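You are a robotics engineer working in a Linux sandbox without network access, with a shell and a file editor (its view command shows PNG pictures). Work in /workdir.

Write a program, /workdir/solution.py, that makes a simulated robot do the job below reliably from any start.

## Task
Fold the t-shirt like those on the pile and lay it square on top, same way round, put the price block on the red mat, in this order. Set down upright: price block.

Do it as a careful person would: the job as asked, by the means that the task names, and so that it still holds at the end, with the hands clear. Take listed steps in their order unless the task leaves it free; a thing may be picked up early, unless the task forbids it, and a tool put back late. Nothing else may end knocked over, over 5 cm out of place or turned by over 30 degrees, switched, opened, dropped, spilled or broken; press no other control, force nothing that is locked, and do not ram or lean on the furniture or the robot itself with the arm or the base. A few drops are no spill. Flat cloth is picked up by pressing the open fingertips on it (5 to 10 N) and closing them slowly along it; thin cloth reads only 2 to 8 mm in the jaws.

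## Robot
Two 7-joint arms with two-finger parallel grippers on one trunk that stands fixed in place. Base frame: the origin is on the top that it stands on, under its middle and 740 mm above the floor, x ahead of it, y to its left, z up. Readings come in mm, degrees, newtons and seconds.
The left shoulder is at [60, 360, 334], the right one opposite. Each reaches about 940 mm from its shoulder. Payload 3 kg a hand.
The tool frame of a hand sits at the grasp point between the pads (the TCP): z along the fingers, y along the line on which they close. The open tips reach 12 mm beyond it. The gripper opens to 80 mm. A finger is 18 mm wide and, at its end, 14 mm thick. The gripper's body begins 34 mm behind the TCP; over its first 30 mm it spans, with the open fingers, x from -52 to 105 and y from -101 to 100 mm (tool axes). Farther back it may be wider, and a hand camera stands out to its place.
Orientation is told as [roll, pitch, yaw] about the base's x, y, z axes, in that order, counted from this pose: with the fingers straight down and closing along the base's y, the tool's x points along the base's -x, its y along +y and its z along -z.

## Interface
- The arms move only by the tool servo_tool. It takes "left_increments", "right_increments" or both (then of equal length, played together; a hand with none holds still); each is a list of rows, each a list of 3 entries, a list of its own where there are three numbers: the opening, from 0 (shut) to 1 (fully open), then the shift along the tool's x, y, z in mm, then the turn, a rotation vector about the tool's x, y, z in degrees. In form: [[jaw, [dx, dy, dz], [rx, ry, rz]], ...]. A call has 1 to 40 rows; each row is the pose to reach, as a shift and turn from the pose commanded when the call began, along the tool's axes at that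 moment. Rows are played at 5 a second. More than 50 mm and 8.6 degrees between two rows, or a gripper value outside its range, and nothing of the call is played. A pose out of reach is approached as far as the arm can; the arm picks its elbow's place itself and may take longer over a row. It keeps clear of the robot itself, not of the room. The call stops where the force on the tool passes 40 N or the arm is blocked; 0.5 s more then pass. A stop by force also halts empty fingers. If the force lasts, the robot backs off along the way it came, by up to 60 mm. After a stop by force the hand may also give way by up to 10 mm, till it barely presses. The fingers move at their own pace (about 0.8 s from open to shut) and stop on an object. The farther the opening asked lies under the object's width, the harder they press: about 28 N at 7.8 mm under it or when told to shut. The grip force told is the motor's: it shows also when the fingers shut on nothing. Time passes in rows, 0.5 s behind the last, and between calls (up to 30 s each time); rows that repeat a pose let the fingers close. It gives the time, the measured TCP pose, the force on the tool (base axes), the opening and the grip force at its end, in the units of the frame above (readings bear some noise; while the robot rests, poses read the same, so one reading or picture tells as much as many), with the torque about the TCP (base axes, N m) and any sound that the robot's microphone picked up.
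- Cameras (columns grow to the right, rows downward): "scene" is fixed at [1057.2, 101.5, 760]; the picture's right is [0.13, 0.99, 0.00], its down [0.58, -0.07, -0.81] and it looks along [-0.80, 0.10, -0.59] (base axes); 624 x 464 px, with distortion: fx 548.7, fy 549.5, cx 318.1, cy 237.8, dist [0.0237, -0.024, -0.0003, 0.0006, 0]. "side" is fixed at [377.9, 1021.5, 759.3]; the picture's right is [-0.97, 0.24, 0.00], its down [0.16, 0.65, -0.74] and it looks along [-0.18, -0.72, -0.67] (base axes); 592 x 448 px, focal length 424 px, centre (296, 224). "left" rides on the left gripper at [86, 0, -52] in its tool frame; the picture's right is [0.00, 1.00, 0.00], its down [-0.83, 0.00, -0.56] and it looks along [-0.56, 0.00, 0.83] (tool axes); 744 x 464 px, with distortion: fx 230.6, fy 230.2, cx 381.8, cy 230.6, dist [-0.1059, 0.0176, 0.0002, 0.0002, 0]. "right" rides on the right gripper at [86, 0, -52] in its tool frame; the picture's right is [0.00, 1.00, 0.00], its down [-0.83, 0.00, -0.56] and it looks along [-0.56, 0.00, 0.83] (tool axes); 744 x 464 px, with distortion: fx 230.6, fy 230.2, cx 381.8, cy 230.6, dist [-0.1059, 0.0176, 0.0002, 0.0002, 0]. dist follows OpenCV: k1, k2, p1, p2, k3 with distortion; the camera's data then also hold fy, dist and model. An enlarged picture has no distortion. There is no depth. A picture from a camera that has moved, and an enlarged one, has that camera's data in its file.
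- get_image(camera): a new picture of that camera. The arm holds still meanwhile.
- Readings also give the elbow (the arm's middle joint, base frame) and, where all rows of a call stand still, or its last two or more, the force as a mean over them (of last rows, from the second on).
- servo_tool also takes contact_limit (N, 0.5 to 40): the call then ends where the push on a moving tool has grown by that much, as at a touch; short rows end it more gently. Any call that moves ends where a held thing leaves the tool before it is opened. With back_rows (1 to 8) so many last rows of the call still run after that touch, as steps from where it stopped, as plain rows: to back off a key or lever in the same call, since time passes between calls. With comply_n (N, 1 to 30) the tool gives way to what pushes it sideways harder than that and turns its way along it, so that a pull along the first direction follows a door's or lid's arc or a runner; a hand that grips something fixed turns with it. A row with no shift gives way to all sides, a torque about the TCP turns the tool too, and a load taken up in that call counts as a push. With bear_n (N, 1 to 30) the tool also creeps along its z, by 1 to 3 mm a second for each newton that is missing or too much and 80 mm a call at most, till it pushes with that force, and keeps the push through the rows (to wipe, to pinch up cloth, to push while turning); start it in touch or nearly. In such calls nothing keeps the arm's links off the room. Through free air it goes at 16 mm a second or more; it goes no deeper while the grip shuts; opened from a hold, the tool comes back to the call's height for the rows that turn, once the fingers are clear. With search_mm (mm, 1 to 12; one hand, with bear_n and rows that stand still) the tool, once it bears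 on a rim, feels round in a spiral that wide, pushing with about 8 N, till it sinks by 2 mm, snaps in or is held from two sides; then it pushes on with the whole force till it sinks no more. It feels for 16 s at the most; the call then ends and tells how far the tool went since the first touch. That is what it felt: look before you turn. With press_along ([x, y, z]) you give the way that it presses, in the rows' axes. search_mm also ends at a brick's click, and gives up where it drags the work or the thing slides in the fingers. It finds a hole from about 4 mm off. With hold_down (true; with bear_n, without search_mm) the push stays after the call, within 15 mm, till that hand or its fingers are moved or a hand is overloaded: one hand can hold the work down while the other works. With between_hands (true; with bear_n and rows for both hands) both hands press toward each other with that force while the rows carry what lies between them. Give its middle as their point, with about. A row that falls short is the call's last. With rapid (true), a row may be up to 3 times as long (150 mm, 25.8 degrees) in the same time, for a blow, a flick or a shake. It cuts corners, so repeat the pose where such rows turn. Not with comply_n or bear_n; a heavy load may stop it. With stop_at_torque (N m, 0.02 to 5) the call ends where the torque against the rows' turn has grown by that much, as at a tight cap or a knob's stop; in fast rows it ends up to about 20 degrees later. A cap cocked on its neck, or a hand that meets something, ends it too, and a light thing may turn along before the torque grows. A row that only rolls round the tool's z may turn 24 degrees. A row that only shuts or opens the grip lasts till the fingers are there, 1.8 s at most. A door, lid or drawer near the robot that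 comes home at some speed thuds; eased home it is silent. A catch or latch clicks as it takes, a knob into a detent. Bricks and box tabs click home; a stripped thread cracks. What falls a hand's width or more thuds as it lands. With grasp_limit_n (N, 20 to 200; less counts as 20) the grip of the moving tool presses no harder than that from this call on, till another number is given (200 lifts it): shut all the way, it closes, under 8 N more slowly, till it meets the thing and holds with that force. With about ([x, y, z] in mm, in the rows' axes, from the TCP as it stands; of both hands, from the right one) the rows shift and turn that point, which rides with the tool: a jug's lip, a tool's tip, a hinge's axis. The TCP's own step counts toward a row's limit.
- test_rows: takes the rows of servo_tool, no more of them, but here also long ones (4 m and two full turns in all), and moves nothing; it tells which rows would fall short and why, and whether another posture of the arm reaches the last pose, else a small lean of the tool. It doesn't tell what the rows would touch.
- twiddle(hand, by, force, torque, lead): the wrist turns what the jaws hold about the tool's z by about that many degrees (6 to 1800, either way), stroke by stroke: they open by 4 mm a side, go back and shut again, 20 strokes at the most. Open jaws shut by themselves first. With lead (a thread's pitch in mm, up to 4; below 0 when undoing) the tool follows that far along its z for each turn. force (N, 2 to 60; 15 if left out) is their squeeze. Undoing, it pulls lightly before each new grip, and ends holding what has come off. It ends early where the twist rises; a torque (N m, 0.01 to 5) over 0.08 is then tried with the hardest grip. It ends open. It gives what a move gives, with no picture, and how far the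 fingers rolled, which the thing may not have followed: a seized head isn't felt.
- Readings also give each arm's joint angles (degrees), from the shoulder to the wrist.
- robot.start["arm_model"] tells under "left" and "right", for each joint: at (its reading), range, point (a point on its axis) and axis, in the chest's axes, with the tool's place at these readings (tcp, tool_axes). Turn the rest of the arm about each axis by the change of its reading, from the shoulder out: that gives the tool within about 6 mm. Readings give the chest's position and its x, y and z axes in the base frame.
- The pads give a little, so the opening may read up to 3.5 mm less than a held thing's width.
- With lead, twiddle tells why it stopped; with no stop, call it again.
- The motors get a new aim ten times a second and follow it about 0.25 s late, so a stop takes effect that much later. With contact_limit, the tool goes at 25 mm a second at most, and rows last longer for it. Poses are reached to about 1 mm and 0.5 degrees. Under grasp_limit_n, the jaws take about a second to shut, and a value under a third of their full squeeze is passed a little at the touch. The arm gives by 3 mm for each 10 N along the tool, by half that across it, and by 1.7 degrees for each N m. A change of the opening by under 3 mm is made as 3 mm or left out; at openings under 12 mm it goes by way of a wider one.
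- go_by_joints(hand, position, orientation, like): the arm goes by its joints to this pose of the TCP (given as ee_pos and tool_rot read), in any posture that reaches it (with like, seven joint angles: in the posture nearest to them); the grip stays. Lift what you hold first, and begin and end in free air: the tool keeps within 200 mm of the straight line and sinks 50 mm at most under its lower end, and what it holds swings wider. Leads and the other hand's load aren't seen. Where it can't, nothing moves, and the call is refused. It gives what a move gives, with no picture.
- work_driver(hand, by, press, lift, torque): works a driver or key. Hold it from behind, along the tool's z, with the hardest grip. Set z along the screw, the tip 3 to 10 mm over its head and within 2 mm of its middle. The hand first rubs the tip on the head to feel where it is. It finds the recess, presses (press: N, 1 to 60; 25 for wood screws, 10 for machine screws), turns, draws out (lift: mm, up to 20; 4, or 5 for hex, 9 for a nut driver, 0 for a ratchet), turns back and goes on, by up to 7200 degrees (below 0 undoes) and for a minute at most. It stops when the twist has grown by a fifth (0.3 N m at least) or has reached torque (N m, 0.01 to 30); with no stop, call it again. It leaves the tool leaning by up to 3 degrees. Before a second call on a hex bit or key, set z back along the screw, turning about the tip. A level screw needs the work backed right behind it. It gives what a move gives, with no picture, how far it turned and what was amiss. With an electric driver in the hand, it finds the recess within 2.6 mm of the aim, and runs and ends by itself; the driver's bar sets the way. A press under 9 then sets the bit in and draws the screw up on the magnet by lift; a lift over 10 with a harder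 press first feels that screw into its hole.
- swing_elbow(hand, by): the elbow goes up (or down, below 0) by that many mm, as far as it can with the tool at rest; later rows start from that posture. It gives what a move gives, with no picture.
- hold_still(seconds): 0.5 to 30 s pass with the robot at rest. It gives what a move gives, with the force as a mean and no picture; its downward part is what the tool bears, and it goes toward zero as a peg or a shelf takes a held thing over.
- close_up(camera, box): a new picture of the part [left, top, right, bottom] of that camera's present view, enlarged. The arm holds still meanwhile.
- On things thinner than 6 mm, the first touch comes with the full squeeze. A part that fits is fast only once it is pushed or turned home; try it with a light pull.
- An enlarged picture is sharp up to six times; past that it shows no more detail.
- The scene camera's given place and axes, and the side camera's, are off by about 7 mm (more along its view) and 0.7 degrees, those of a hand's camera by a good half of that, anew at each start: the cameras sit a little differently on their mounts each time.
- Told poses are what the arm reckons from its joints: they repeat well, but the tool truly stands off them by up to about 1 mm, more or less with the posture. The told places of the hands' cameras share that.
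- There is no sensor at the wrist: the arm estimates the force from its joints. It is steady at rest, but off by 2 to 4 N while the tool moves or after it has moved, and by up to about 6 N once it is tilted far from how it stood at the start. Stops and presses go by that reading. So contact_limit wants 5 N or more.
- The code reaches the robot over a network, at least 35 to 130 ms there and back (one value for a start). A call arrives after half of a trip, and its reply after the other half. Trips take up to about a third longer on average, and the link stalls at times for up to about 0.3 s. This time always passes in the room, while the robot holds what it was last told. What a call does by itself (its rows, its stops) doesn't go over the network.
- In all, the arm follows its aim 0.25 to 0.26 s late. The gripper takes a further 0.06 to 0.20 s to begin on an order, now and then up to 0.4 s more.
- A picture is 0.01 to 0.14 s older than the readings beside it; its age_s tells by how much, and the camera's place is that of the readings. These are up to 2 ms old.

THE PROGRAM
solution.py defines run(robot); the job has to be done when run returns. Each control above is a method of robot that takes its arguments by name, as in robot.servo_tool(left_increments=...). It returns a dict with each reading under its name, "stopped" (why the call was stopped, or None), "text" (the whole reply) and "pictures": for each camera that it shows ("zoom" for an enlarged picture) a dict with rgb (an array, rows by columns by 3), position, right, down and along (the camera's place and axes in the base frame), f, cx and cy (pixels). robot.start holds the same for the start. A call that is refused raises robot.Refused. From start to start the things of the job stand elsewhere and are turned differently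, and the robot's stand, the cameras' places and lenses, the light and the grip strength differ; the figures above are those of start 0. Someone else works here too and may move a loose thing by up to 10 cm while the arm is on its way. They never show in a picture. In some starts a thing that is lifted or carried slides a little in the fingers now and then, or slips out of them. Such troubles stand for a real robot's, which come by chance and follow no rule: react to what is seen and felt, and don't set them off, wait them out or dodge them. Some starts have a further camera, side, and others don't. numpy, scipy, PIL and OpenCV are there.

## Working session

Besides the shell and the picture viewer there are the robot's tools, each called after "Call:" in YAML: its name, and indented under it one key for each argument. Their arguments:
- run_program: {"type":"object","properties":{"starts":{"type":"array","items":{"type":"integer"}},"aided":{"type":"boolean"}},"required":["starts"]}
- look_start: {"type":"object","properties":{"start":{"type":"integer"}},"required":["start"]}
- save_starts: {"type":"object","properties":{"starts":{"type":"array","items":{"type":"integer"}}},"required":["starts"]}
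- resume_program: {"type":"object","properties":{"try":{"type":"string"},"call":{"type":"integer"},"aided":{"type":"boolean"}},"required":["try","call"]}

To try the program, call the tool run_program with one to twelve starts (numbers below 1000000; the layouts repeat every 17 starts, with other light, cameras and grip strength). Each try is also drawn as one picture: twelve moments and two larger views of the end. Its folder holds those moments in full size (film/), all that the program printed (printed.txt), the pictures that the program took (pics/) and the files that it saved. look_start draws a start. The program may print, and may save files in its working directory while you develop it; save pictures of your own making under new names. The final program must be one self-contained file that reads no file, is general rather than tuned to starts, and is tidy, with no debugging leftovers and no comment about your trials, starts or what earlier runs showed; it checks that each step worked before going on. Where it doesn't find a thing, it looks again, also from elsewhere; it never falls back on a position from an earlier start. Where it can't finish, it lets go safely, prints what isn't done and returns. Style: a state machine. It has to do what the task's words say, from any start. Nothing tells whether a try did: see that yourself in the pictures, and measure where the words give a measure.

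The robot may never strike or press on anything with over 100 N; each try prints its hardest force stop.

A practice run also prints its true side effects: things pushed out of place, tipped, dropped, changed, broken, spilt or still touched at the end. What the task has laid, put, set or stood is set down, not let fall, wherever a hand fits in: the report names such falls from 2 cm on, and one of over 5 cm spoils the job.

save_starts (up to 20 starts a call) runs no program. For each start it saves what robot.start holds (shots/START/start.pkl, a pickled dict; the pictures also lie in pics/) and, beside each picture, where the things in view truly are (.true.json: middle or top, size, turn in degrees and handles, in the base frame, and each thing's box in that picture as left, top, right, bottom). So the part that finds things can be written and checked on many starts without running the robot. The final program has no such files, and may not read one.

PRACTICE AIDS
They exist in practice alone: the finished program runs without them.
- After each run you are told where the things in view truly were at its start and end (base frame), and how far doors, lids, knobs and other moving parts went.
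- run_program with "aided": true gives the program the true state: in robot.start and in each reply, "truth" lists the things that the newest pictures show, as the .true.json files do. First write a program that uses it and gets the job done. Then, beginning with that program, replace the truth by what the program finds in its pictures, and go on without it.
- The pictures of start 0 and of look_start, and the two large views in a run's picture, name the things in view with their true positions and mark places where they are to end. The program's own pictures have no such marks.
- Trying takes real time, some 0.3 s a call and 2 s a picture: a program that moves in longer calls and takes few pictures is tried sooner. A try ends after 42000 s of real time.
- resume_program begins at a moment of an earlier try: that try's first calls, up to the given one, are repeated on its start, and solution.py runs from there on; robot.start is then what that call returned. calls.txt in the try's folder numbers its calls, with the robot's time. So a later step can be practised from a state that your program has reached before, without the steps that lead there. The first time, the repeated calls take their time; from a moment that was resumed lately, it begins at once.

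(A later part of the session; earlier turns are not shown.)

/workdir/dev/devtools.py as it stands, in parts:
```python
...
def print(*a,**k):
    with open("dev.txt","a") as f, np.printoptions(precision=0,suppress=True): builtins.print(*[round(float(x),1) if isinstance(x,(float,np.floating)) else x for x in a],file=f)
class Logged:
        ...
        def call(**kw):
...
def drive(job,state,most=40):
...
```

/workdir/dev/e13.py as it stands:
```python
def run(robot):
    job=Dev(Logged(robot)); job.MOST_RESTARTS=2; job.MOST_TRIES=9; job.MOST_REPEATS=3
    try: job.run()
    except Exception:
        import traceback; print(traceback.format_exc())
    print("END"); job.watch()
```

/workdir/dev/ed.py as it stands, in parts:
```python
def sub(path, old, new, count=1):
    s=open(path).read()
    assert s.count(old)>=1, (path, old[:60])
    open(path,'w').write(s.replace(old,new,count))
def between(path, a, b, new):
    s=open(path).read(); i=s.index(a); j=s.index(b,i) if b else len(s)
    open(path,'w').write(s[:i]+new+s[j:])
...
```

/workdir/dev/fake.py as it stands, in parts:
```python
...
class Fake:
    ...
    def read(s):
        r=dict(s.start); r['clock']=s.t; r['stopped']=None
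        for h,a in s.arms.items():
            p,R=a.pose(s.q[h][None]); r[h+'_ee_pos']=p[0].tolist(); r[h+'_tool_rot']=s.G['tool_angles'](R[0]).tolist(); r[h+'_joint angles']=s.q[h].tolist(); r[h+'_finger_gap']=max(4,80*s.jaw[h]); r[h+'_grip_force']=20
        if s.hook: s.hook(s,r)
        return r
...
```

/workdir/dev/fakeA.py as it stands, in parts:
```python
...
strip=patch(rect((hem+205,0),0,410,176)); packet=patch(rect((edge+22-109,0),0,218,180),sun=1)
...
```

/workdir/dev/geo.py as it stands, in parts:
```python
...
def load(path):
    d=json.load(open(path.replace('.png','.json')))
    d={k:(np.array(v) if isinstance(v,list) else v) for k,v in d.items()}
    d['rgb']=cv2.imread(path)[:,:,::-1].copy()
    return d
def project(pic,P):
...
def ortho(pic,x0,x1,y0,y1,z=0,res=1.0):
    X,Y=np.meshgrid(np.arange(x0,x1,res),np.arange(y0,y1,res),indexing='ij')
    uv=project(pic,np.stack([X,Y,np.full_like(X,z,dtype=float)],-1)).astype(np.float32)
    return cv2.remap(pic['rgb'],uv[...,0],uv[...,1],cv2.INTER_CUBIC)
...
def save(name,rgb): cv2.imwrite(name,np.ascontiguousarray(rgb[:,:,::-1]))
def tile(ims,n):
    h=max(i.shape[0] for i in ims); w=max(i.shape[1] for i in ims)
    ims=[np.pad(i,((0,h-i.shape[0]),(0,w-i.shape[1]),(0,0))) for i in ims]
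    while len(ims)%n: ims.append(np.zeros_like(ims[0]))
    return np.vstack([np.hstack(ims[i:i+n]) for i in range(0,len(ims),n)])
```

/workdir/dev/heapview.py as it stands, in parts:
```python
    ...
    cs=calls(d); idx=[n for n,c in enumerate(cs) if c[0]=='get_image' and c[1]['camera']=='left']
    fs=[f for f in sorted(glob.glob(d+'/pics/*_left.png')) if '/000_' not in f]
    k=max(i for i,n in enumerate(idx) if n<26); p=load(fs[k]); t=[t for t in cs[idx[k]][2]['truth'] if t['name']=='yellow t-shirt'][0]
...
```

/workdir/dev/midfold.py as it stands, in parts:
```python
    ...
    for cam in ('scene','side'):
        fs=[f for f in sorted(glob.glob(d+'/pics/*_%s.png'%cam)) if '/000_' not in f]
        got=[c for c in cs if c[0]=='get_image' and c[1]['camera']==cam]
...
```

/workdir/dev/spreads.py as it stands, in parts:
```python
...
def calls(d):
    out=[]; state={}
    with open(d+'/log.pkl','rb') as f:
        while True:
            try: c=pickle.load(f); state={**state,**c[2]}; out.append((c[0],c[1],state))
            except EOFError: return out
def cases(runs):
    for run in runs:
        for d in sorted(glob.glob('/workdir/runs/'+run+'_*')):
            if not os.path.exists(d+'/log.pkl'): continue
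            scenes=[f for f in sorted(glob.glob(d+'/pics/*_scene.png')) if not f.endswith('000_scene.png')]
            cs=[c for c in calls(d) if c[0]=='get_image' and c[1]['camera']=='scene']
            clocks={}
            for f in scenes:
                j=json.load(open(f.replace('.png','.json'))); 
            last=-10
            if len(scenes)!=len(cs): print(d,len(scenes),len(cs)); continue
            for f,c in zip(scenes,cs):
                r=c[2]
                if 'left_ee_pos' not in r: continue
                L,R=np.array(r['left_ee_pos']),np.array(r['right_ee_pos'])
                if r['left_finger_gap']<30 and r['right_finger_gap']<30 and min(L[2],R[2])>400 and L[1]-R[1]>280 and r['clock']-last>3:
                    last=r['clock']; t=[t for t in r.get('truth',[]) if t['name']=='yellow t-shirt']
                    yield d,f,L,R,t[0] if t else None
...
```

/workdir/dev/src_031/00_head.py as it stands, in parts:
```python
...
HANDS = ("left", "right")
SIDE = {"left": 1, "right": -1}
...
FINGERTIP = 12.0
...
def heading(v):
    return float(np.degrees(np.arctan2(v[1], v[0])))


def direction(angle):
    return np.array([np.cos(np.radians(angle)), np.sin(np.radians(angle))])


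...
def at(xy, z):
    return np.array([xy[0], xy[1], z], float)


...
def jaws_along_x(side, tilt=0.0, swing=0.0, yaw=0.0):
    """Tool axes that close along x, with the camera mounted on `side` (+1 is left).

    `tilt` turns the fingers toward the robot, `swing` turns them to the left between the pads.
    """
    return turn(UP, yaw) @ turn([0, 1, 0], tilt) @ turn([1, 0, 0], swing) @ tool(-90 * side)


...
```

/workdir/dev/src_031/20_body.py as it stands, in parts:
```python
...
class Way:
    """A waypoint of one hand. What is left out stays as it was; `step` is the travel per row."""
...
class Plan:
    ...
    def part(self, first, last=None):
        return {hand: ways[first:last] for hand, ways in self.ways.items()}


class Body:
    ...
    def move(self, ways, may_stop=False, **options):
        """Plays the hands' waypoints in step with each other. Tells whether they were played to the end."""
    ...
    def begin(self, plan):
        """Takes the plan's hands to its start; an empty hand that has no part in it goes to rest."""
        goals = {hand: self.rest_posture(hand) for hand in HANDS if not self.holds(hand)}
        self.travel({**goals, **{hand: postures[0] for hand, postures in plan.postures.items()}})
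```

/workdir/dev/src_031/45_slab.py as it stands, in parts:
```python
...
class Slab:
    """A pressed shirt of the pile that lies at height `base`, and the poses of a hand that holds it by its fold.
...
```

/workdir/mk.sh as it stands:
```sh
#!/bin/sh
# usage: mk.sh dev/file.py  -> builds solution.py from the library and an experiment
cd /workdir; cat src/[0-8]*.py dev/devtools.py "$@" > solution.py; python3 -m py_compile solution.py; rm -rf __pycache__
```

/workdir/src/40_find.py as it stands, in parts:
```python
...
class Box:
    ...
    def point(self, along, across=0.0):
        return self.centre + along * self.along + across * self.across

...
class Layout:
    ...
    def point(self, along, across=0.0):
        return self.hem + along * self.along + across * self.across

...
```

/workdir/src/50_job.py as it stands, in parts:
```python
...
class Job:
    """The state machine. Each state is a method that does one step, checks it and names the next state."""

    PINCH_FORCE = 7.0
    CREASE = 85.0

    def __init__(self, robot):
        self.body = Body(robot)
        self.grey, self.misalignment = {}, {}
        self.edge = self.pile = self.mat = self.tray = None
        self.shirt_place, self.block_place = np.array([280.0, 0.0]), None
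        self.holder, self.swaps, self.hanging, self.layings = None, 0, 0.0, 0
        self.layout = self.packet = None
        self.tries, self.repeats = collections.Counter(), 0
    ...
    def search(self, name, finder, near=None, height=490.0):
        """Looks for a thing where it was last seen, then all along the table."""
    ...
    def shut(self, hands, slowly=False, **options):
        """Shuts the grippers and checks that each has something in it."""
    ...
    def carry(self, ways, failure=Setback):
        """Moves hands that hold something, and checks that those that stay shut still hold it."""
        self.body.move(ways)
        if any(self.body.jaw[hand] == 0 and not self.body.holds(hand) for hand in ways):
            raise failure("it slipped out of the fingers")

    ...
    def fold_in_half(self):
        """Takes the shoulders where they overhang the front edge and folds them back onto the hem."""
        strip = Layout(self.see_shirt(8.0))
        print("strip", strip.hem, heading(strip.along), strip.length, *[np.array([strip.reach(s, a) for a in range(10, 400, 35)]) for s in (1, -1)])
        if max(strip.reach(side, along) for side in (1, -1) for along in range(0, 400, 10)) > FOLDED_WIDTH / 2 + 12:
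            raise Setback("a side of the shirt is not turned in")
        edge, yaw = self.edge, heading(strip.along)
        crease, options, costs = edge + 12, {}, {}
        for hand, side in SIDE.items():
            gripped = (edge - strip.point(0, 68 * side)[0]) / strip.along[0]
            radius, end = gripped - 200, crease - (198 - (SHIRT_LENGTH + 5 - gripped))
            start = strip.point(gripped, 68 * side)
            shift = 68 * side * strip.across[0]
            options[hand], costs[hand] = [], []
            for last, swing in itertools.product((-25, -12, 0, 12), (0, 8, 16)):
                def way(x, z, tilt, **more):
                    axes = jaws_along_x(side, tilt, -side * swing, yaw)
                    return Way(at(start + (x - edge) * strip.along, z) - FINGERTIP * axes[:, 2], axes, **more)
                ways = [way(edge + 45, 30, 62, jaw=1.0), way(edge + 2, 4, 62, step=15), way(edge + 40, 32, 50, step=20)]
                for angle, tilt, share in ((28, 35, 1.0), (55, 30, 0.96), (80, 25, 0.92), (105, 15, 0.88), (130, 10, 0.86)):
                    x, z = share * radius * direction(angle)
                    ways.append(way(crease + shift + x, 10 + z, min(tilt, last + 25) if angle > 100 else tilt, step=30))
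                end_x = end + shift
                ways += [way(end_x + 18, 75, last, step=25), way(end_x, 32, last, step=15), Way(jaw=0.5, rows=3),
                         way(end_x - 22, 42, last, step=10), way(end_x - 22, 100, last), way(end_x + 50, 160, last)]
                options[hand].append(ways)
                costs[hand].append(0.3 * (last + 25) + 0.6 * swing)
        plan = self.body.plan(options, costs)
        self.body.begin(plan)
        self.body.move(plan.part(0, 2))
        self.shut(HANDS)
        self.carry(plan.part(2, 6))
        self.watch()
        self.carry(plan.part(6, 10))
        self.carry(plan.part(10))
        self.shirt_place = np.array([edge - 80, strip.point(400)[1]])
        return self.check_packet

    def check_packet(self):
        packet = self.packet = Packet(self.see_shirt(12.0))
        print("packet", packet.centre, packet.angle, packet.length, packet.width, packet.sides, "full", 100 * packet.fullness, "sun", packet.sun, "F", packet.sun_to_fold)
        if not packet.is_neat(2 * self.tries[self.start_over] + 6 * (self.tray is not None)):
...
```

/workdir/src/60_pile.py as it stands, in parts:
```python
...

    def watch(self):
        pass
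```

View /tmp/s.png

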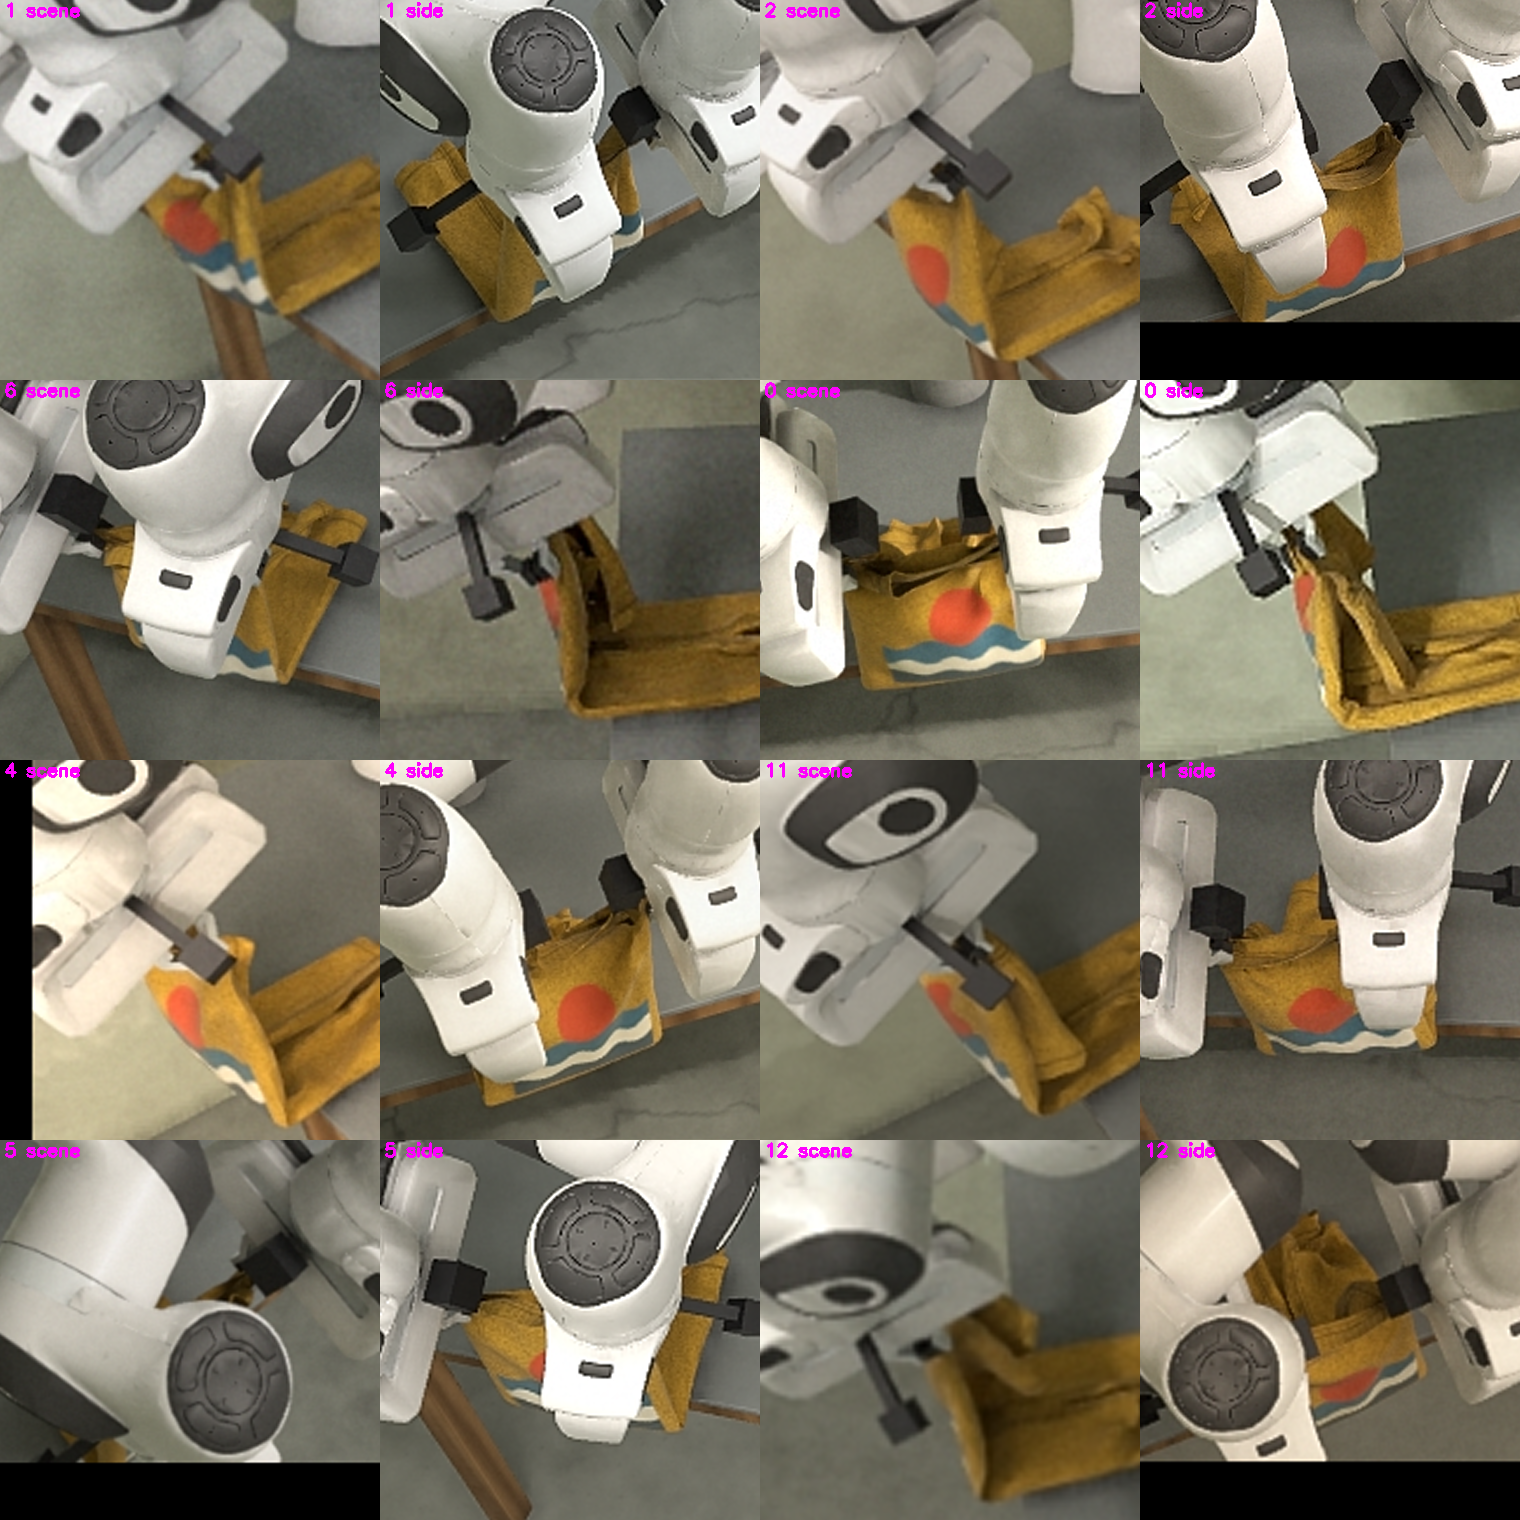

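```bash
cd /workdir/dev && cat > packets.py <<'E'
"""packets.py RUN...: the first overhead view of each packet"""
import sys,glob,os,re
from geo import *
from spreads import calls
ims=[]
for run in sys.argv[1:]:
  for d in sorted(glob.glob('/workdir/runs/%s_start*'%run)):
    txt=open(d+'/dev.txt').read()
    m=re.search(r'STATE fold_in_half call \d+.*?STATE (?:check_packet|square_packet) call (\d+)',txt,re.S)
    if not m: continue
    cs=calls(d); idx=[n for n,c in enumerate(cs) if c[0]=='get_image' and c[1]['camera']=='left']
    fs=[f for f in sorted(glob.glob(d+'/pics/*_left.png')) if '/000_' not in f]
    if len(fs)!=len(idx): print(d,'mismatch'); continue
    k=min(i for i,n in enumerate(idx) if n>=int(m.group(1))); p=load(fs[k]); t=[t for t in cs[idx[k]][2].get('truth',[]) if t['name']=='yellow t-shirt']
    edge=float(re.search(r'felt ([\d.]+)',txt).group(1)); res=0.9; x0,y0=edge-230,-140
    im=ortho(p,x0,x0+290,y0,y0+290,20,res)
    for x in (-200,-100,0): im[int((230+x)/res),::4]=(0,255,255)
    if t: t=t[0]; print(d[-11:],'neck',np.round(np.array(t['neck'])-[edge,0,0]),'top',t['top_z'])
    cv2.putText(im,d.split('/')[-1].replace('_start',' '),(4,16),0,0.6,(255,0,255),2); ims.append(im)
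save('/tmp/s.png',tile(ims,5))
E
python packets.py 031 032
```

```text
/031_start0 neck [-197.    3.    8.] top 45.0
/031_start3 neck [-216.   -5.   13.] top 42.0
/031_start4 neck [-194.   15.   14.] top 49.0
/031_start5 neck [-167.    2.   39.] top 47.0
/031_start7 neck [-174.    4.    2.] top 48.0
/031_start8 neck [-183.  -15.   30.] top 50.0
/032_start0 neck [-117.   26.   51.] top 69.0
/032_start1 neck [-132.    5.   61.] top 66.0
032_start11 neck [-144.  -11.   49.] top 58.0
032_start12 neck [-179.    2.   28.] top 52.0
/032_start2 neck [-125.   21.   48.] top 71.0
/032_start4 neck [-178.    6.    6.] top 39.0
/032_start5 neck [-177.   -4.   22.] top 43.0
/032_start6 neck [-127.    3.   52.] top 65.0
/032_start7 neck [-185.   17.   20.] top 45.0
```

View /tmp/s.png

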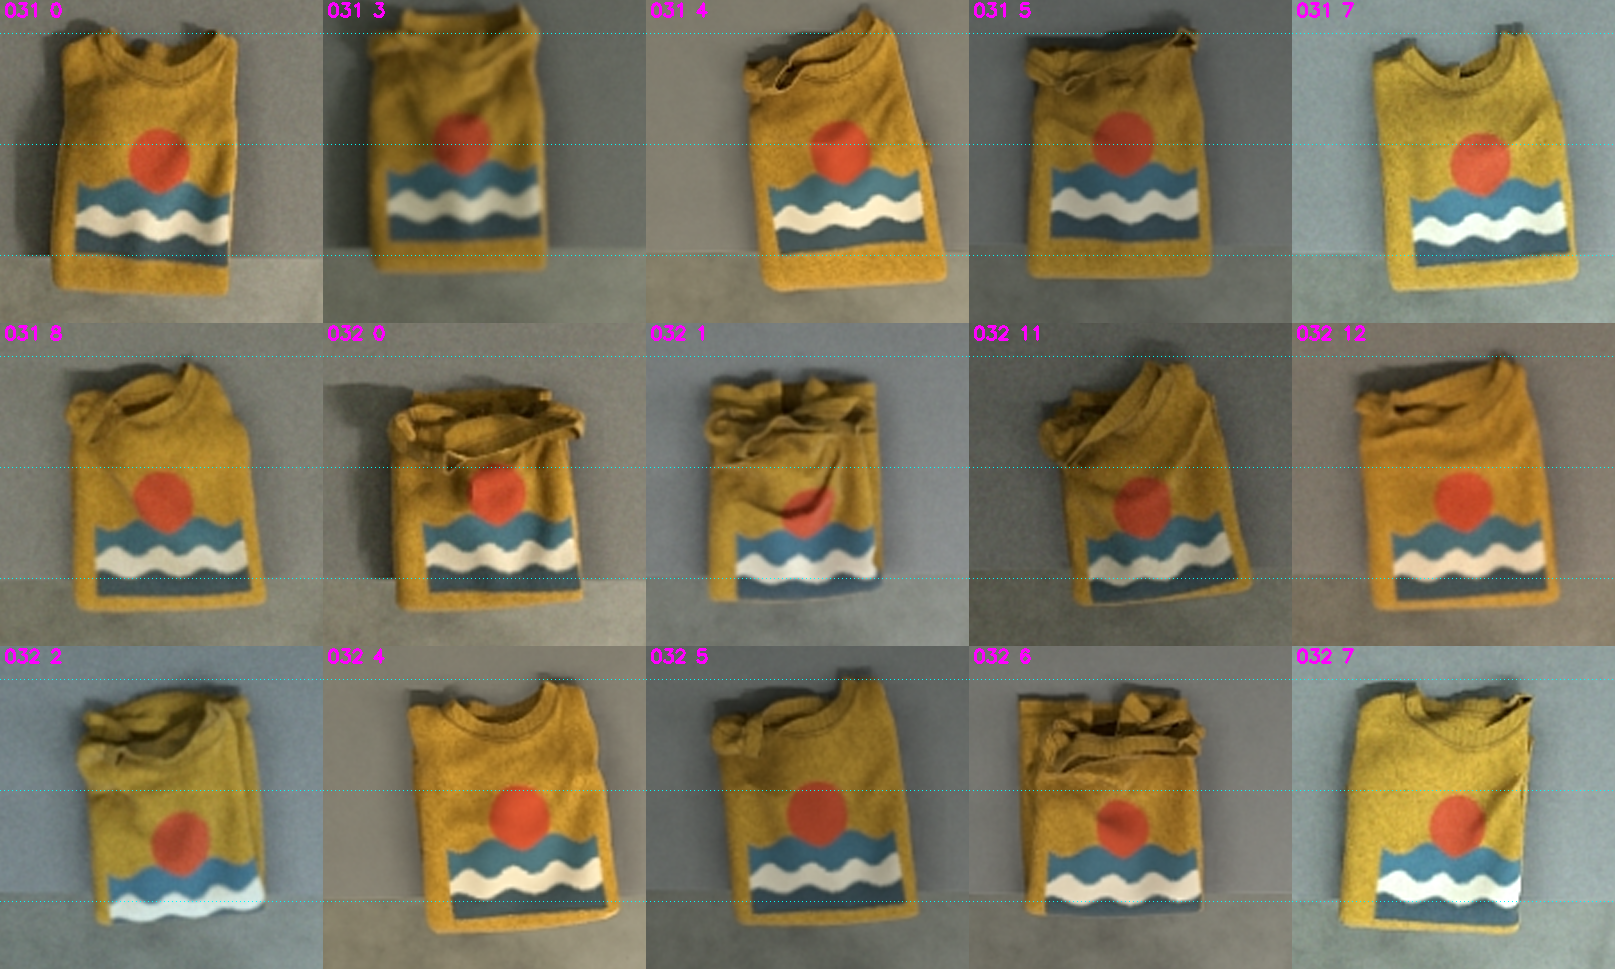

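```bash
cd /workdir/dev && cat e19.py; cat fakeA.py; cat fake.py; cat ed.py; cat crop.py; sed -n 76,84p ../runs/032_start6/calls.txt | cut -c1-150
```

```text
def run(robot):
    job=Dev(Logged(robot)); b=job.body; job.edge=b.room.front_edge=482.; job.misalignment["left"]=np.array([-0.8,4.0])
    job.pile=Slab([213,545],-2,42); job.tray=Slab([432,254],0.1,0); job.shirt_place=np.array([400.,20]); drive(job,job.load_tray,7)
"""fakeA.py N EDGE: runs the cloth states with made-up sightings, to check the kinematics"""
from fake import *
from piles import layout
G={}; exec(open('/workdir/solution.py').read(),G); G['print']=lambda *a:print('   ',*a) if a[0]=='PLAN' else 0; g=type('g',(),G)
n=int(sys.argv[1]); edge=float(sys.argv[2]); L=layout(n or 17); os.chdir('/tmp')
f=Fake(G,n); f.room.front_edge=edge; job=g.Job(f); job.edge=job.body.room.front_edge=edge
def rect(c,a,l,w):
    v=g.direction(a); u=g.leftward(v); return np.array([np.array(c)+i*l/2*v+j*w/2*u for i,j in ((1,1),(1,-1),(-1,-1),(-1,1))])
def patch(*polys,sun=None):
    grid=g.Grid((0,600),(-650,400)); m=np.zeros(grid.xy.shape[:2],np.uint8)
    for p in polys: g.cv2.fillPoly(m,[((p-grid.origin)/2)[:,::-1].astype(np.int32)],1)
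    p=g.Patch(grid,m>0); p.sun=sun; return p
job.pile=g.Slab(L['pile']['centre'][:2],L['pile']['yaw']-90,42)
t=L['yellow t-shirt']; c=np.array(t['centre'][:2]); s3=np.array(t['own_corners'][3][:2]); o=g.unit(s3-c)
G['find_lobes']=lambda *a:[(s3+32*o,o)]
def tips(p,h):
    s=g.SIDE[g.OTHER[job.holder]]; return [h+[-30,-30*s,-430],h+[40,-60*s,-420]] if len(p)==3 and not job.__dict__.pop('spun',0) else [h+[20,45*s,-430],h+[-40,20*s,-420]]
G['find_hanging_tips']=tips
sp=job.spin
def spin(*a): job.spun=1; sp(*a)
job.spin=spin
ok=iter([False,True,True,True,True,True,True]); G['hangs_open']=lambda *a:next(ok)
hem=edge-338-30
strip=patch(rect((hem+205,0),0,410,176)); packet=patch(rect((edge+22-109,0),0,218,180),sun=1)
shapes={'lift_sleeve':patch(rect(c,0,200,220)),'lay_flat':patch(rect((280,-20),-8,200,295)),'measure_shirt':patch(rect((hem+200,0),0,400,298),rect((hem+310,0),0,120,405)),'fold_in_half':strip}
def go(state,stop):
    while state!=stop:
        G['find_shirt']=lambda *a,k=state.__name__:shapes[k]
        job.tries[state]+=1; state=state()
go(job.lift_sleeve,job.check_packet)
for shapes['start_over'] in (strip,packet):
    print('restart'); job.layout=1; G['find_hanging_tips']=lambda p,h:[t-[0,0,85] for t in tips(p,h)]; go(job.start_over,job.lay_flat)
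"""Kinematic stand-in for the robot, to catch crashes and clearance trouble offline."""
import pickle, json, sys, os, numpy as np
class Refused(Exception): pass
class Fake:
    Refused=Refused
    def __init__(s,G,n,truth=None):
        s.G=G; s.start=pickle.load(open(f'/workdir/shots/{n}/start.pkl','rb'))
        s.start['truth']=json.load(open(f'/workdir/shots/{n}/pics/000_scene.true.json'))['things']
        s.arms={h:G['Arm'](s.start['arm_model'][h],np.array(s.start['chest position']),s.start['chest axes']) for h in G['HANDS']}
        s.room=G['Room'](s.arms); s.q={h:np.array(s.start[h+'_joint angles']) for h in s.arms}; s.jaw={h:1.0 for h in s.arms}; s.t=0; s.hook=truth
    def read(s):
        r=dict(s.start); r['clock']=s.t; r['stopped']=None
        for h,a in s.arms.items():
            p,R=a.pose(s.q[h][None]); r[h+'_ee_pos']=p[0].tolist(); r[h+'_tool_rot']=s.G['tool_angles'](R[0]).tolist(); r[h+'_joint angles']=s.q[h].tolist(); r[h+'_finger_gap']=max(4,80*s.jaw[h]); r[h+'_grip_force']=20
        if s.hook: s.hook(s,r)
        return r
    def check(s,qs):
        n=max(len(v) for v in qs.values()); full={h:qs.get(h,np.tile(s.q[h],(n,1))) for h in s.arms}
        c={h:s.room.clearance(h,qs[h]).min() for h in qs}; c['between']=s.room.between(full).min()
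        if min(c.values())<10: print('     !! clearance',{k:round(v) for k,v in c.items()})
        for h in qs: s.q[h]=qs[h][-1]
    def servo_tool(s,**kw):
        Rot=s.G['Rotation']; qs={}
        for h,a in s.arms.items():
            rows=kw.get(h+'_increments')
            if not rows: continue
            p,R=a.pose(s.q[h][None]); P=np.array([p[0]+R[0]@r[1] for r in rows]); A=np.array([R[0]@Rot.from_rotvec(r[2],degrees=True).as_matrix() for r in rows])
            q,m=a.follow(s.q[h][None],P[None],A[None]); qs[h]=q[0]; s.jaw[h]=rows[-1][0]; n=len(rows)
            if m[0]>4: print('     !! miss',h,m[0])
        s.check(qs); s.t+=0.2*n+0.5; return s.read()
    def go_by_joints(s,hand,position,orientation,like):
        s.check({hand:np.linspace(s.q[hand],like,20)}); s.t+=3; return s.read()
    def get_image(s,camera): r=s.read(); r["pictures"]=s.start["pictures"]; return r
    def close_up(s,camera,box): r=s.read(); r['pictures']={'zoom':s.start['pictures'][camera]}; return r
    def hold_still(s,seconds): s.t+=seconds; return s.read()
if __name__=='__main__':
    G={}; exec(open('/workdir/solution.py').read(),G); os.chdir('/tmp')
    def hook(s,r):
        held=[h for h in s.arms if s.jaw[h]==0 and r[h+'_ee_pos'][2]>300]
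        if held:
            p=np.array(r[held[0]+'_ee_pos']); sd=G['SIDE'][held[0]]
            t=dict(r['truth'][0]); t['own_corners']=[(p+[0,-70*sd,-d]).tolist() for d in (290,430,420,0)]; r['truth']=[t]
    f=Fake(G,int(sys.argv[1]),hook)
    if len(sys.argv)>2: f.start["truth"][0].update(eval(sys.argv[2]))
    G["run"](f)
def sub(path, old, new, count=1):
    s=open(path).read()
    assert s.count(old)>=1, (path, old[:60])
    open(path,'w').write(s.replace(old,new,count))
def between(path, a, b, new):
    s=open(path).read(); i=s.index(a); j=s.index(b,i) if b else len(s)
    open(path,'w').write(s[:i]+new+s[j:])
J='/workdir/src/50_job.py'; P='/workdir/src/60_pile.py'; F='/workdir/src/40_find.py'; B='/workdir/src/20_body.py'; A='/workdir/src/10_arm.py'; H='/workdir/src/00_head.py'; S='/workdir/src/45_slab.py'; C='/workdir/src/30_picture.py'
"""crop.py RUN idx... [c=(x,y,z)] [r=mm]: crops of the fixed cameras' pictures round a place"""
import sys,glob
from geo import *
ims=[]; n=4; c=(350,0,100); r=230; px=360
for a in sys.argv[1:]:
    if '=' in a: exec(a); continue
    if '_start' in a: d=sorted(glob.glob('/workdir/runs/'+a+'*'))[0]; continue
    for f in sorted(glob.glob(d+'/pics/%03d_*.png'%int(a))):
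        p=load(f); u=project(p,np.array(c,float)); s=r*p['f']/((np.array(c)-p['position'])@p['along'])
        k=px/(2*s); M=np.array([[k,0,px/2-k*u[0]],[0,k,px/2-k*u[1]]])
        im=cv2.warpAffine(p['rgb'],M,(px,px),flags=cv2.INTER_CUBIC)
        cv2.putText(im,d.split('/')[-1].replace('_start','/')+' '+f.split('/')[-1][:-4],(5,im.shape[0]-8),0,0.45,(255,0,255),1); ims.append(im)
save('/tmp/s.png',tile(ims,min(n,len(ims))))
76 161.3 s servo_tool
77 162.9 s servo_tool
78 165.8 s servo_tool
79 166.6 s servo_tool
80 173.7 s servo_tool
81 177.3 s go_by_joints
82 181.5 s go_by_joints
83 182.8 s servo_tool
84 182.9 s get_image
```

```bash
cd /workdir && cp -r src dev/src_032 && cat > /tmp/p.py <<'E'
import sys; sys.path.insert(0,'/workdir/dev')
from ed import *
between(J,"        edge, yaw = self.edge, heading(strip.along)\n","        self.shirt_place = np.array([edge - 80",'''        edge, yaw = self.edge, heading(strip.along)
        options, costs = {}, {}
        for hand, side in SIDE.items():
            start = strip.point((edge - strip.point(0, 68 * side)[0]) / strip.along[0], 68 * side)
            crease = 12 + 68 * side * strip.across[0]
            options[hand], costs[hand] = [], []
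            for first, last, swing in itertools.product((80, 70), (-12, 0, 12), (0, 8, 16)):
                def way(x, z, tilt, **more):
                    axes = jaws_along_x(side, tilt, -side * swing, yaw)
                    return Way(at(start + x * strip.along, z) - FINGERTIP * axes[:, 2], axes, **more)

                def scooping(x, z, jaw, **more):
                    return way(*([x, z] + 40 * jaw * direction(180 - first)), first, jaw=jaw, **more)
                ways = [scooping(70, 10, 1.0), scooping(60, -52, 1.0), scooping(7, -52, 1.0, step=15), scooping(13, -26, 1.0, step=8),
                        scooping(18, -8, 0.6, rows=2), scooping(21, 2, 0.2, rows=2), way(58, 32, 55, jaw=0, step=20)]
                for angle, tilt, share in ((28, 35, 1.0), (55, 30, 0.96), (80, 25, 0.92), (105, 15, 0.88), (130, 10, 0.86)):
                    x, z = share * self.UPPER_HALF * direction(angle)
                    ways.append(way(crease + x, 10 + z, min(tilt, last + 25) if angle > 100 else tilt, step=30))
                end = crease + 30 - self.UPPER_HALF
                ways += [way(end + 18, 75, last, step=25), way(end, 32, last, step=15), Way(jaw=0.5, rows=3),
                         way(end - 45, 36, last + 10, step=10), way(end - 45, 100, last + 10), way(end + 50, 160, last)]
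                options[hand].append(ways)
                costs[hand].append(0.3 * (last + 12) + 0.6 * (swing + 80 - first))
        plan = self.body.plan(options, costs)
        self.body.begin(plan)
        self.body.move(plan.part(0, 2)); self.peek()
        self.body.move(plan.part(2, 3)); self.peek()
        self.body.move(plan.part(3, 4)); self.peek()
        self.body.move(plan.part(4, 6))
        self.shut(HANDS); self.peek()
        self.carry(plan.part(6, 10)); self.peek()
        self.carry(plan.part(10, 14)); self.peek()
        self.carry(plan.part(14, 16)); self.peek()
        self.carry(plan.part(16))
''')
sub(J,"    CREASE = 85.0\n","    CREASE, UPPER_HALF = 85.0, 206.0\n")
sub(P,"    def watch(self):\n        pass\n","    def watch(self):\n        pass\n\n    def peek(self):\n        pass\n")
E
python /tmp/p.py && cat > dev/e20.py <<'E'
class Dev2(Dev):
    def peek(self):
        for h in HANDS: self.body.call("get_image",camera=h)
def run(robot):
    job=Dev2(Logged(robot)); b=job.body; job.edge=b.room.front_edge=EDGE
    job.pile=Slab([130,586],-7,42); job.shirt_place=np.array([EDGE-130,0]); drive(job,job.fold_in_half,2)
EDGE=432.
E
./mk.sh dev/e13.py && python dev/fakeA.py 0 432 2>&1 | grep -A3 fold_in_half | head; python dev/fakeA.py 5 482 2>&1 | grep -A3 fold_in_half | head
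```

```text
    PLAN fold_in_half 32 {'l': 7, 'r': 8}
restart
    PLAN lift 35 {'r': 5}
    PLAN see_tips 24 {'l': 0}
    PLAN fold_in_half 20 {'l': 10, 'r': 13} between=21@[382, 69, 157]
restart
    PLAN lift 35 {'r': 5}
    PLAN see_tips 24 {'l': 0}
```

```bash
cd /workdir && ./mk.sh dev/e20.py
```

```text
(no output)
```

Call:
resume_program:
  try: "032_start6"
  call: 83
  aided: true

```text
start 6: the program ran to its end; ended at 209 s after 20 calls; force stops 0; side effects: shop tee is still touched; picture: runs/033_start6/film.png
truly, at the start (base frame, mm): yellow t-shirt middle [213.0, 25.0, 26.0], its own corners (two of the hem, then the upper outer ends) [[198.0, 37.0, 1.0], [214.0, -28.0, 1.0], [225.0, -69.0, 5.0], [170.0, 115.0, 1.0]], the middle of its top edge [180.0, -85.0, 1.0], 24% lying open; price block middle [398.0, 606.0, 18.0], turned 98.0 degrees; red mat top [347.0, 565.0, 3.0], turned 90.0 degrees; folded yellow t-shirt middle [130.0, 586.0, 52.0], turned 83.0 degrees; folded yellow t-shirt middle [128.0, 598.0, 31.0], turned 84.0 degrees
truly, at the end (base frame, mm): yellow t-shirt middle [558.0, 41.0, -47.0], its own corners (two of the hem, then the upper outer ends) [[499.0, -10.0, -1.0], [469.0, 16.0, 25.0], [639.0, -15.0, -25.0], [659.0, 25.0, -189.0]], the middle of its top edge [641.0, 28.0, 67.0], 21% lying open; price block middle [398.0, 606.0, 18.0], turned 98.0 degrees; red mat top [347.0, 565.0, 3.0], turned 90.0 degrees
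```

```bash
cd /workdir; cut -c1-220 runs/033_start6/dev.txt; ls runs/033_start6/pics
```

```text
STATE fold_in_half call 0
  #1 go_by t=187 (+0.9, real 1) L [344, 0, 399] [0, 34, 0] F[-3, 1, 2] gap 79.8/0.0 
  truth [[72, -39, 30], [71, 19, 33], [418, -7, 16], [374, 60, 23]] [447, 11, -25] 34 0.4
strip [59. -6.] 1.4 405.0 [78. 77. 76. 77. 76. 78. 77. 76. 77. 78. 77. 70.] [71. 74. 77. 78. 77. 78. 76. 75. 74. 73. 70.  0.]
PLAN fold_in_half 31 {'l': 7, 'r': 8}
  #3 go_by t=191 (+3.8, real 2) L [506, 75, 52] [-80, -1, -81] F[-5, 0, 2] gap 79.8/0.0 
  #4 go_by t=194 (+3.5, real 2) R [506, -66, 51] [80, -3, 76] F[0, 2, 2] gap 31.5/0.1 
  #5 servo t=196 (+1.4, real 1) L [496, 75, -11] [-80, -1, -81] F[-6, -1, 6] gap 79.8/0.2 R [497, -66, -10] [80, -2, 76] F[-1, 2, 2] gap 79.8/0.0 
  #8 servo t=197 (+1.4, real 3) L [444, 74, -11] [-80, -1, -81] F[-6, 0, 2] gap 79.8/0.0 R [444, -68, -10] [80, -2, 75] F[1, 3, 3] gap 79.8/0.1 
  #11 servo t=198 (+1.5, real 7) L [449, 74, 15] [-80, -1, -81] F[-7, 0, 4] gap 79.8/0.1 R [449, -67, 16] [80, -2, 75] F[0, 3, 0] gap 79.8/0.1 
  #14 servo t=200 (+1.4, real 8) L [463, 73, 12] [-80, -1, -81] F[-6, 1, 6] gap 16.0/0.0 R [463, -67, 12] [80, -2, 75] F[0, 3, 4] gap 16.0/0.0 
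  #15 servo t=206 (+6.0, real 71) L [463, 73, 12] [-80, -1, -81] F[-6, 1, 6] gap 4.2/6.6 R [463, -67, 12] [80, -2, 75] F[0, 3, 5] gap 1.5/34.1 
  #18 servo t=209 (+2.7, real 26) L [629, 78, 116] [-36, -7, -84] F[-2, 1, 3] gap 4.2/6.5 R [632, -63, 116] [36, -13, 82] F[0, 3, 1] gap 0.0/26.2 STOP stopped in row 11 (right hand): the held thing left the tool; the com
SETBACK stopped in row 11 (right hand): the held thing left the tool; the commanded pose is now the measured one
  truth [[480, -11, 16], [446, 20, 34], [642, -17, -23], [644, 25, -186]] [640, 27, 67] 128 0.2
110_left.json
110_left.png
115_left.json
115_left.png
116_right.json
116_right.png
118_left.json
118_left.png
119_right.json
119_right.png
121_left.json
121_left.png
122_right.json
122_right.png
126_left.json
126_left.png
127_right.json
127_right.png
129_scene.json
129_scene.png
130_side.json
130_side.png
```

```bash
cd /workdir/dev && cat > profile.py <<'E'
"""profile.py RUN_startK: the hands' pictures laid on the upright plane through each hand (x to the right, z up)"""
import sys,glob,re
from geo import *
d=glob.glob('/workdir/runs/'+sys.argv[1])[0]; edge=432; res=0.5; n=4
for a in sys.argv[2:]: exec(a)
ims=[]
for cam in ('left','right'):
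  for f in sorted(glob.glob(d+'/pics/*_%s.png'%cam)):
    p=load(f)
    if abs(p['along'][1])<0.3: continue
    tcp=p['position']+86*(0.83*p['down']+0.56*p['along'])+52*(-0.56*p['down']+0.83*p['along'])
    Z,X=np.meshgrid(np.arange(tcp[2]+80,tcp[2]-80,-res),np.arange(tcp[0]-110,tcp[0]+60,res),indexing='ij')
    uv=project(p,np.stack([X,np.full_like(X,tcp[1]),Z],-1)).astype(np.float32); im=cv2.remap(p['rgb'],uv[...,0],uv[...,1],cv2.INTER_CUBIC)
    r,c=int((tcp[2]+80)/res),int((edge-tcp[0]+110)/res)
    if 0<=r<im.shape[0]: im[r,::4]=(0,255,255)
    if 0<=c<im.shape[1]: im[::4,c]=(0,255,255)
    cv2.putText(im,f.split('/')[-1][:-4],(4,16),0,0.5,(255,0,255),2); ims.append(im)
save('/tmp/s.png',tile(ims,n))
E
mv profile.py sideview.py; python sideview.py 033_start6
```

```text
(no output)
```

View /tmp/s.png

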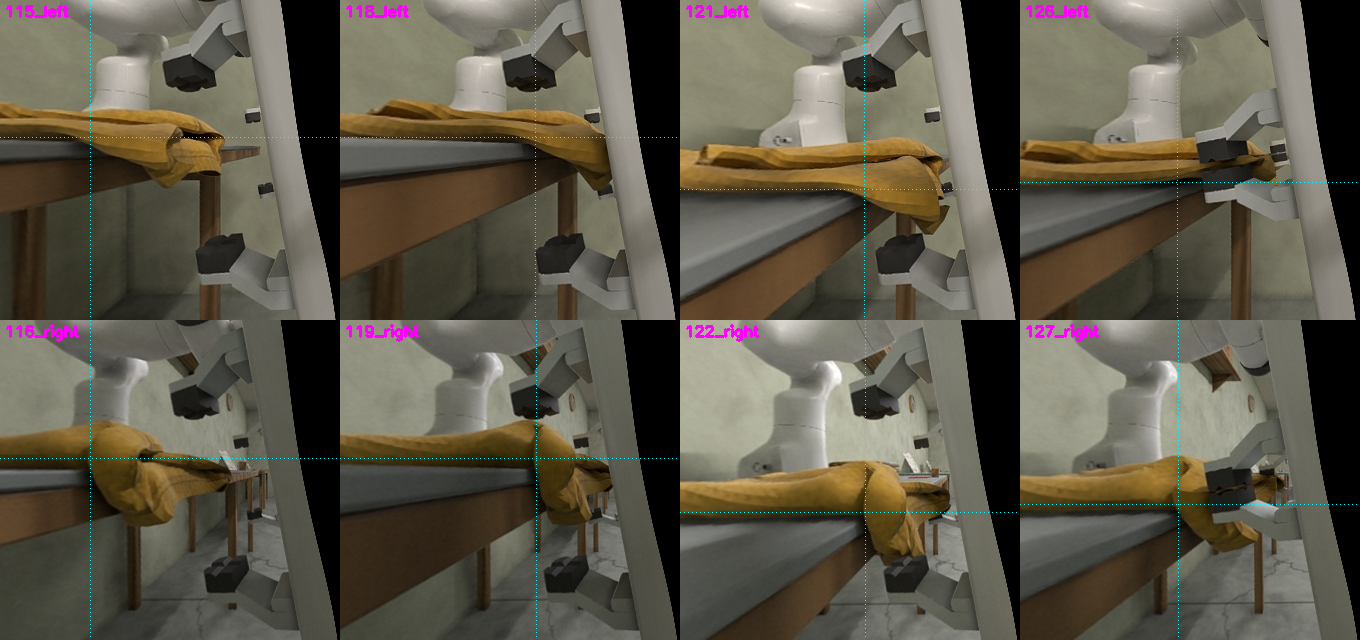

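```bash
cd /workdir/dev && cat late.py && cat > finals.py <<'E'
"""finals.py RUN...: the overhead views on the tray and on the pile"""
import sys,glob,os,re
from geo import *
from spreads import calls
rows=[]
for run in sys.argv[1:]:
  for d in sorted(glob.glob('/workdir/runs/%s*'%run)):
    txt=open(d+'/dev.txt').read()
    cs=calls(d); idx=[n for n,c in enumerate(cs) if c[0]=='get_image' and c[1]['camera']=='left']
    fs=[f for f in sorted(glob.glob(d+'/pics/*_left.png')) if '/000_' not in f]
    if len(fs)!=len(idx): print(d,'mismatch'); continue
    a=re.findall(r'STATE return_tray call (\d+)',txt); b=re.findall(r'STATE put_block call (\d+)',txt)
    ims=[]
    for ns,z in ((a,45),(b,88)):
        if not ns: continue
        k=max(i for i,n in enumerate(idx) if n<int(ns[0])); p=load(fs[k]); t=[t for t in cs[idx[k]][2].get('truth',[]) if t['name']=='yellow t-shirt']
        c=np.array(t[0]['centre'][:2]) if t else p['position'][:2]-[25,0]; res=1.0; x0,y0=c-160
        im=ortho(p,x0,x0+320,y0,y0+320,z,res); cv2.putText(im,d.split('/')[-1].replace('_start',' ')+(' top %d'%t[0]['top_z'] if t else ''),(4,16),0,0.6,(255,0,255),2); ims.append(im)
    if ims: rows.append(np.vstack(ims+[np.zeros_like(ims[0])]*(2-len(ims))))
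save('/tmp/s.png',tile(rows,5))
E
python finals.py 032
```

```text
"""late.py RUN: straight-down wrist pictures with the camera at y>150 after the fold, centred under the camera"""
import sys,glob
from geo import *
res=1.0; only=None; z=30; last=5; half=170; first=0
for a in sys.argv[2:]: exec(a)
rows=[]
for d in sorted(glob.glob('/workdir/runs/'+sys.argv[1]+'_*')):
    if only and int(d.split('start')[-1]) not in only: continue
    fs=[f for f in sorted(glob.glob(d+'/pics/*_left.png'))]
    ps=[(f,load(f)) for f in fs]; ps=[(f,p) for f,p in ps if p['along'][2]<-0.98 and p['position'][2]>400 and int(f.split('/')[-1][:3])>=first]
    ims=[]
    for f,p in ps[-last:]:
        x,y=p['position'][:2]; zz=z if y<400 else 75
        box=(x-half-40,x+half-20,y-half+20,y+half-20)
        im=grid(ortho(p,*box,zz,res),box[0],box[2],res); cv2.putText(im,d.split('start')[-1]+' '+f.split('/')[-1][:3],(5,im.shape[0]-8),0,0.5,(255,0,255),2); ims.append(im)
    rows.append(ims)
m=max(map(len,rows))
save('/tmp/s.png',tile([im for r in rows for im in r+[np.zeros((2,2,3),np.uint8)]*(m-len(r))],m))
```

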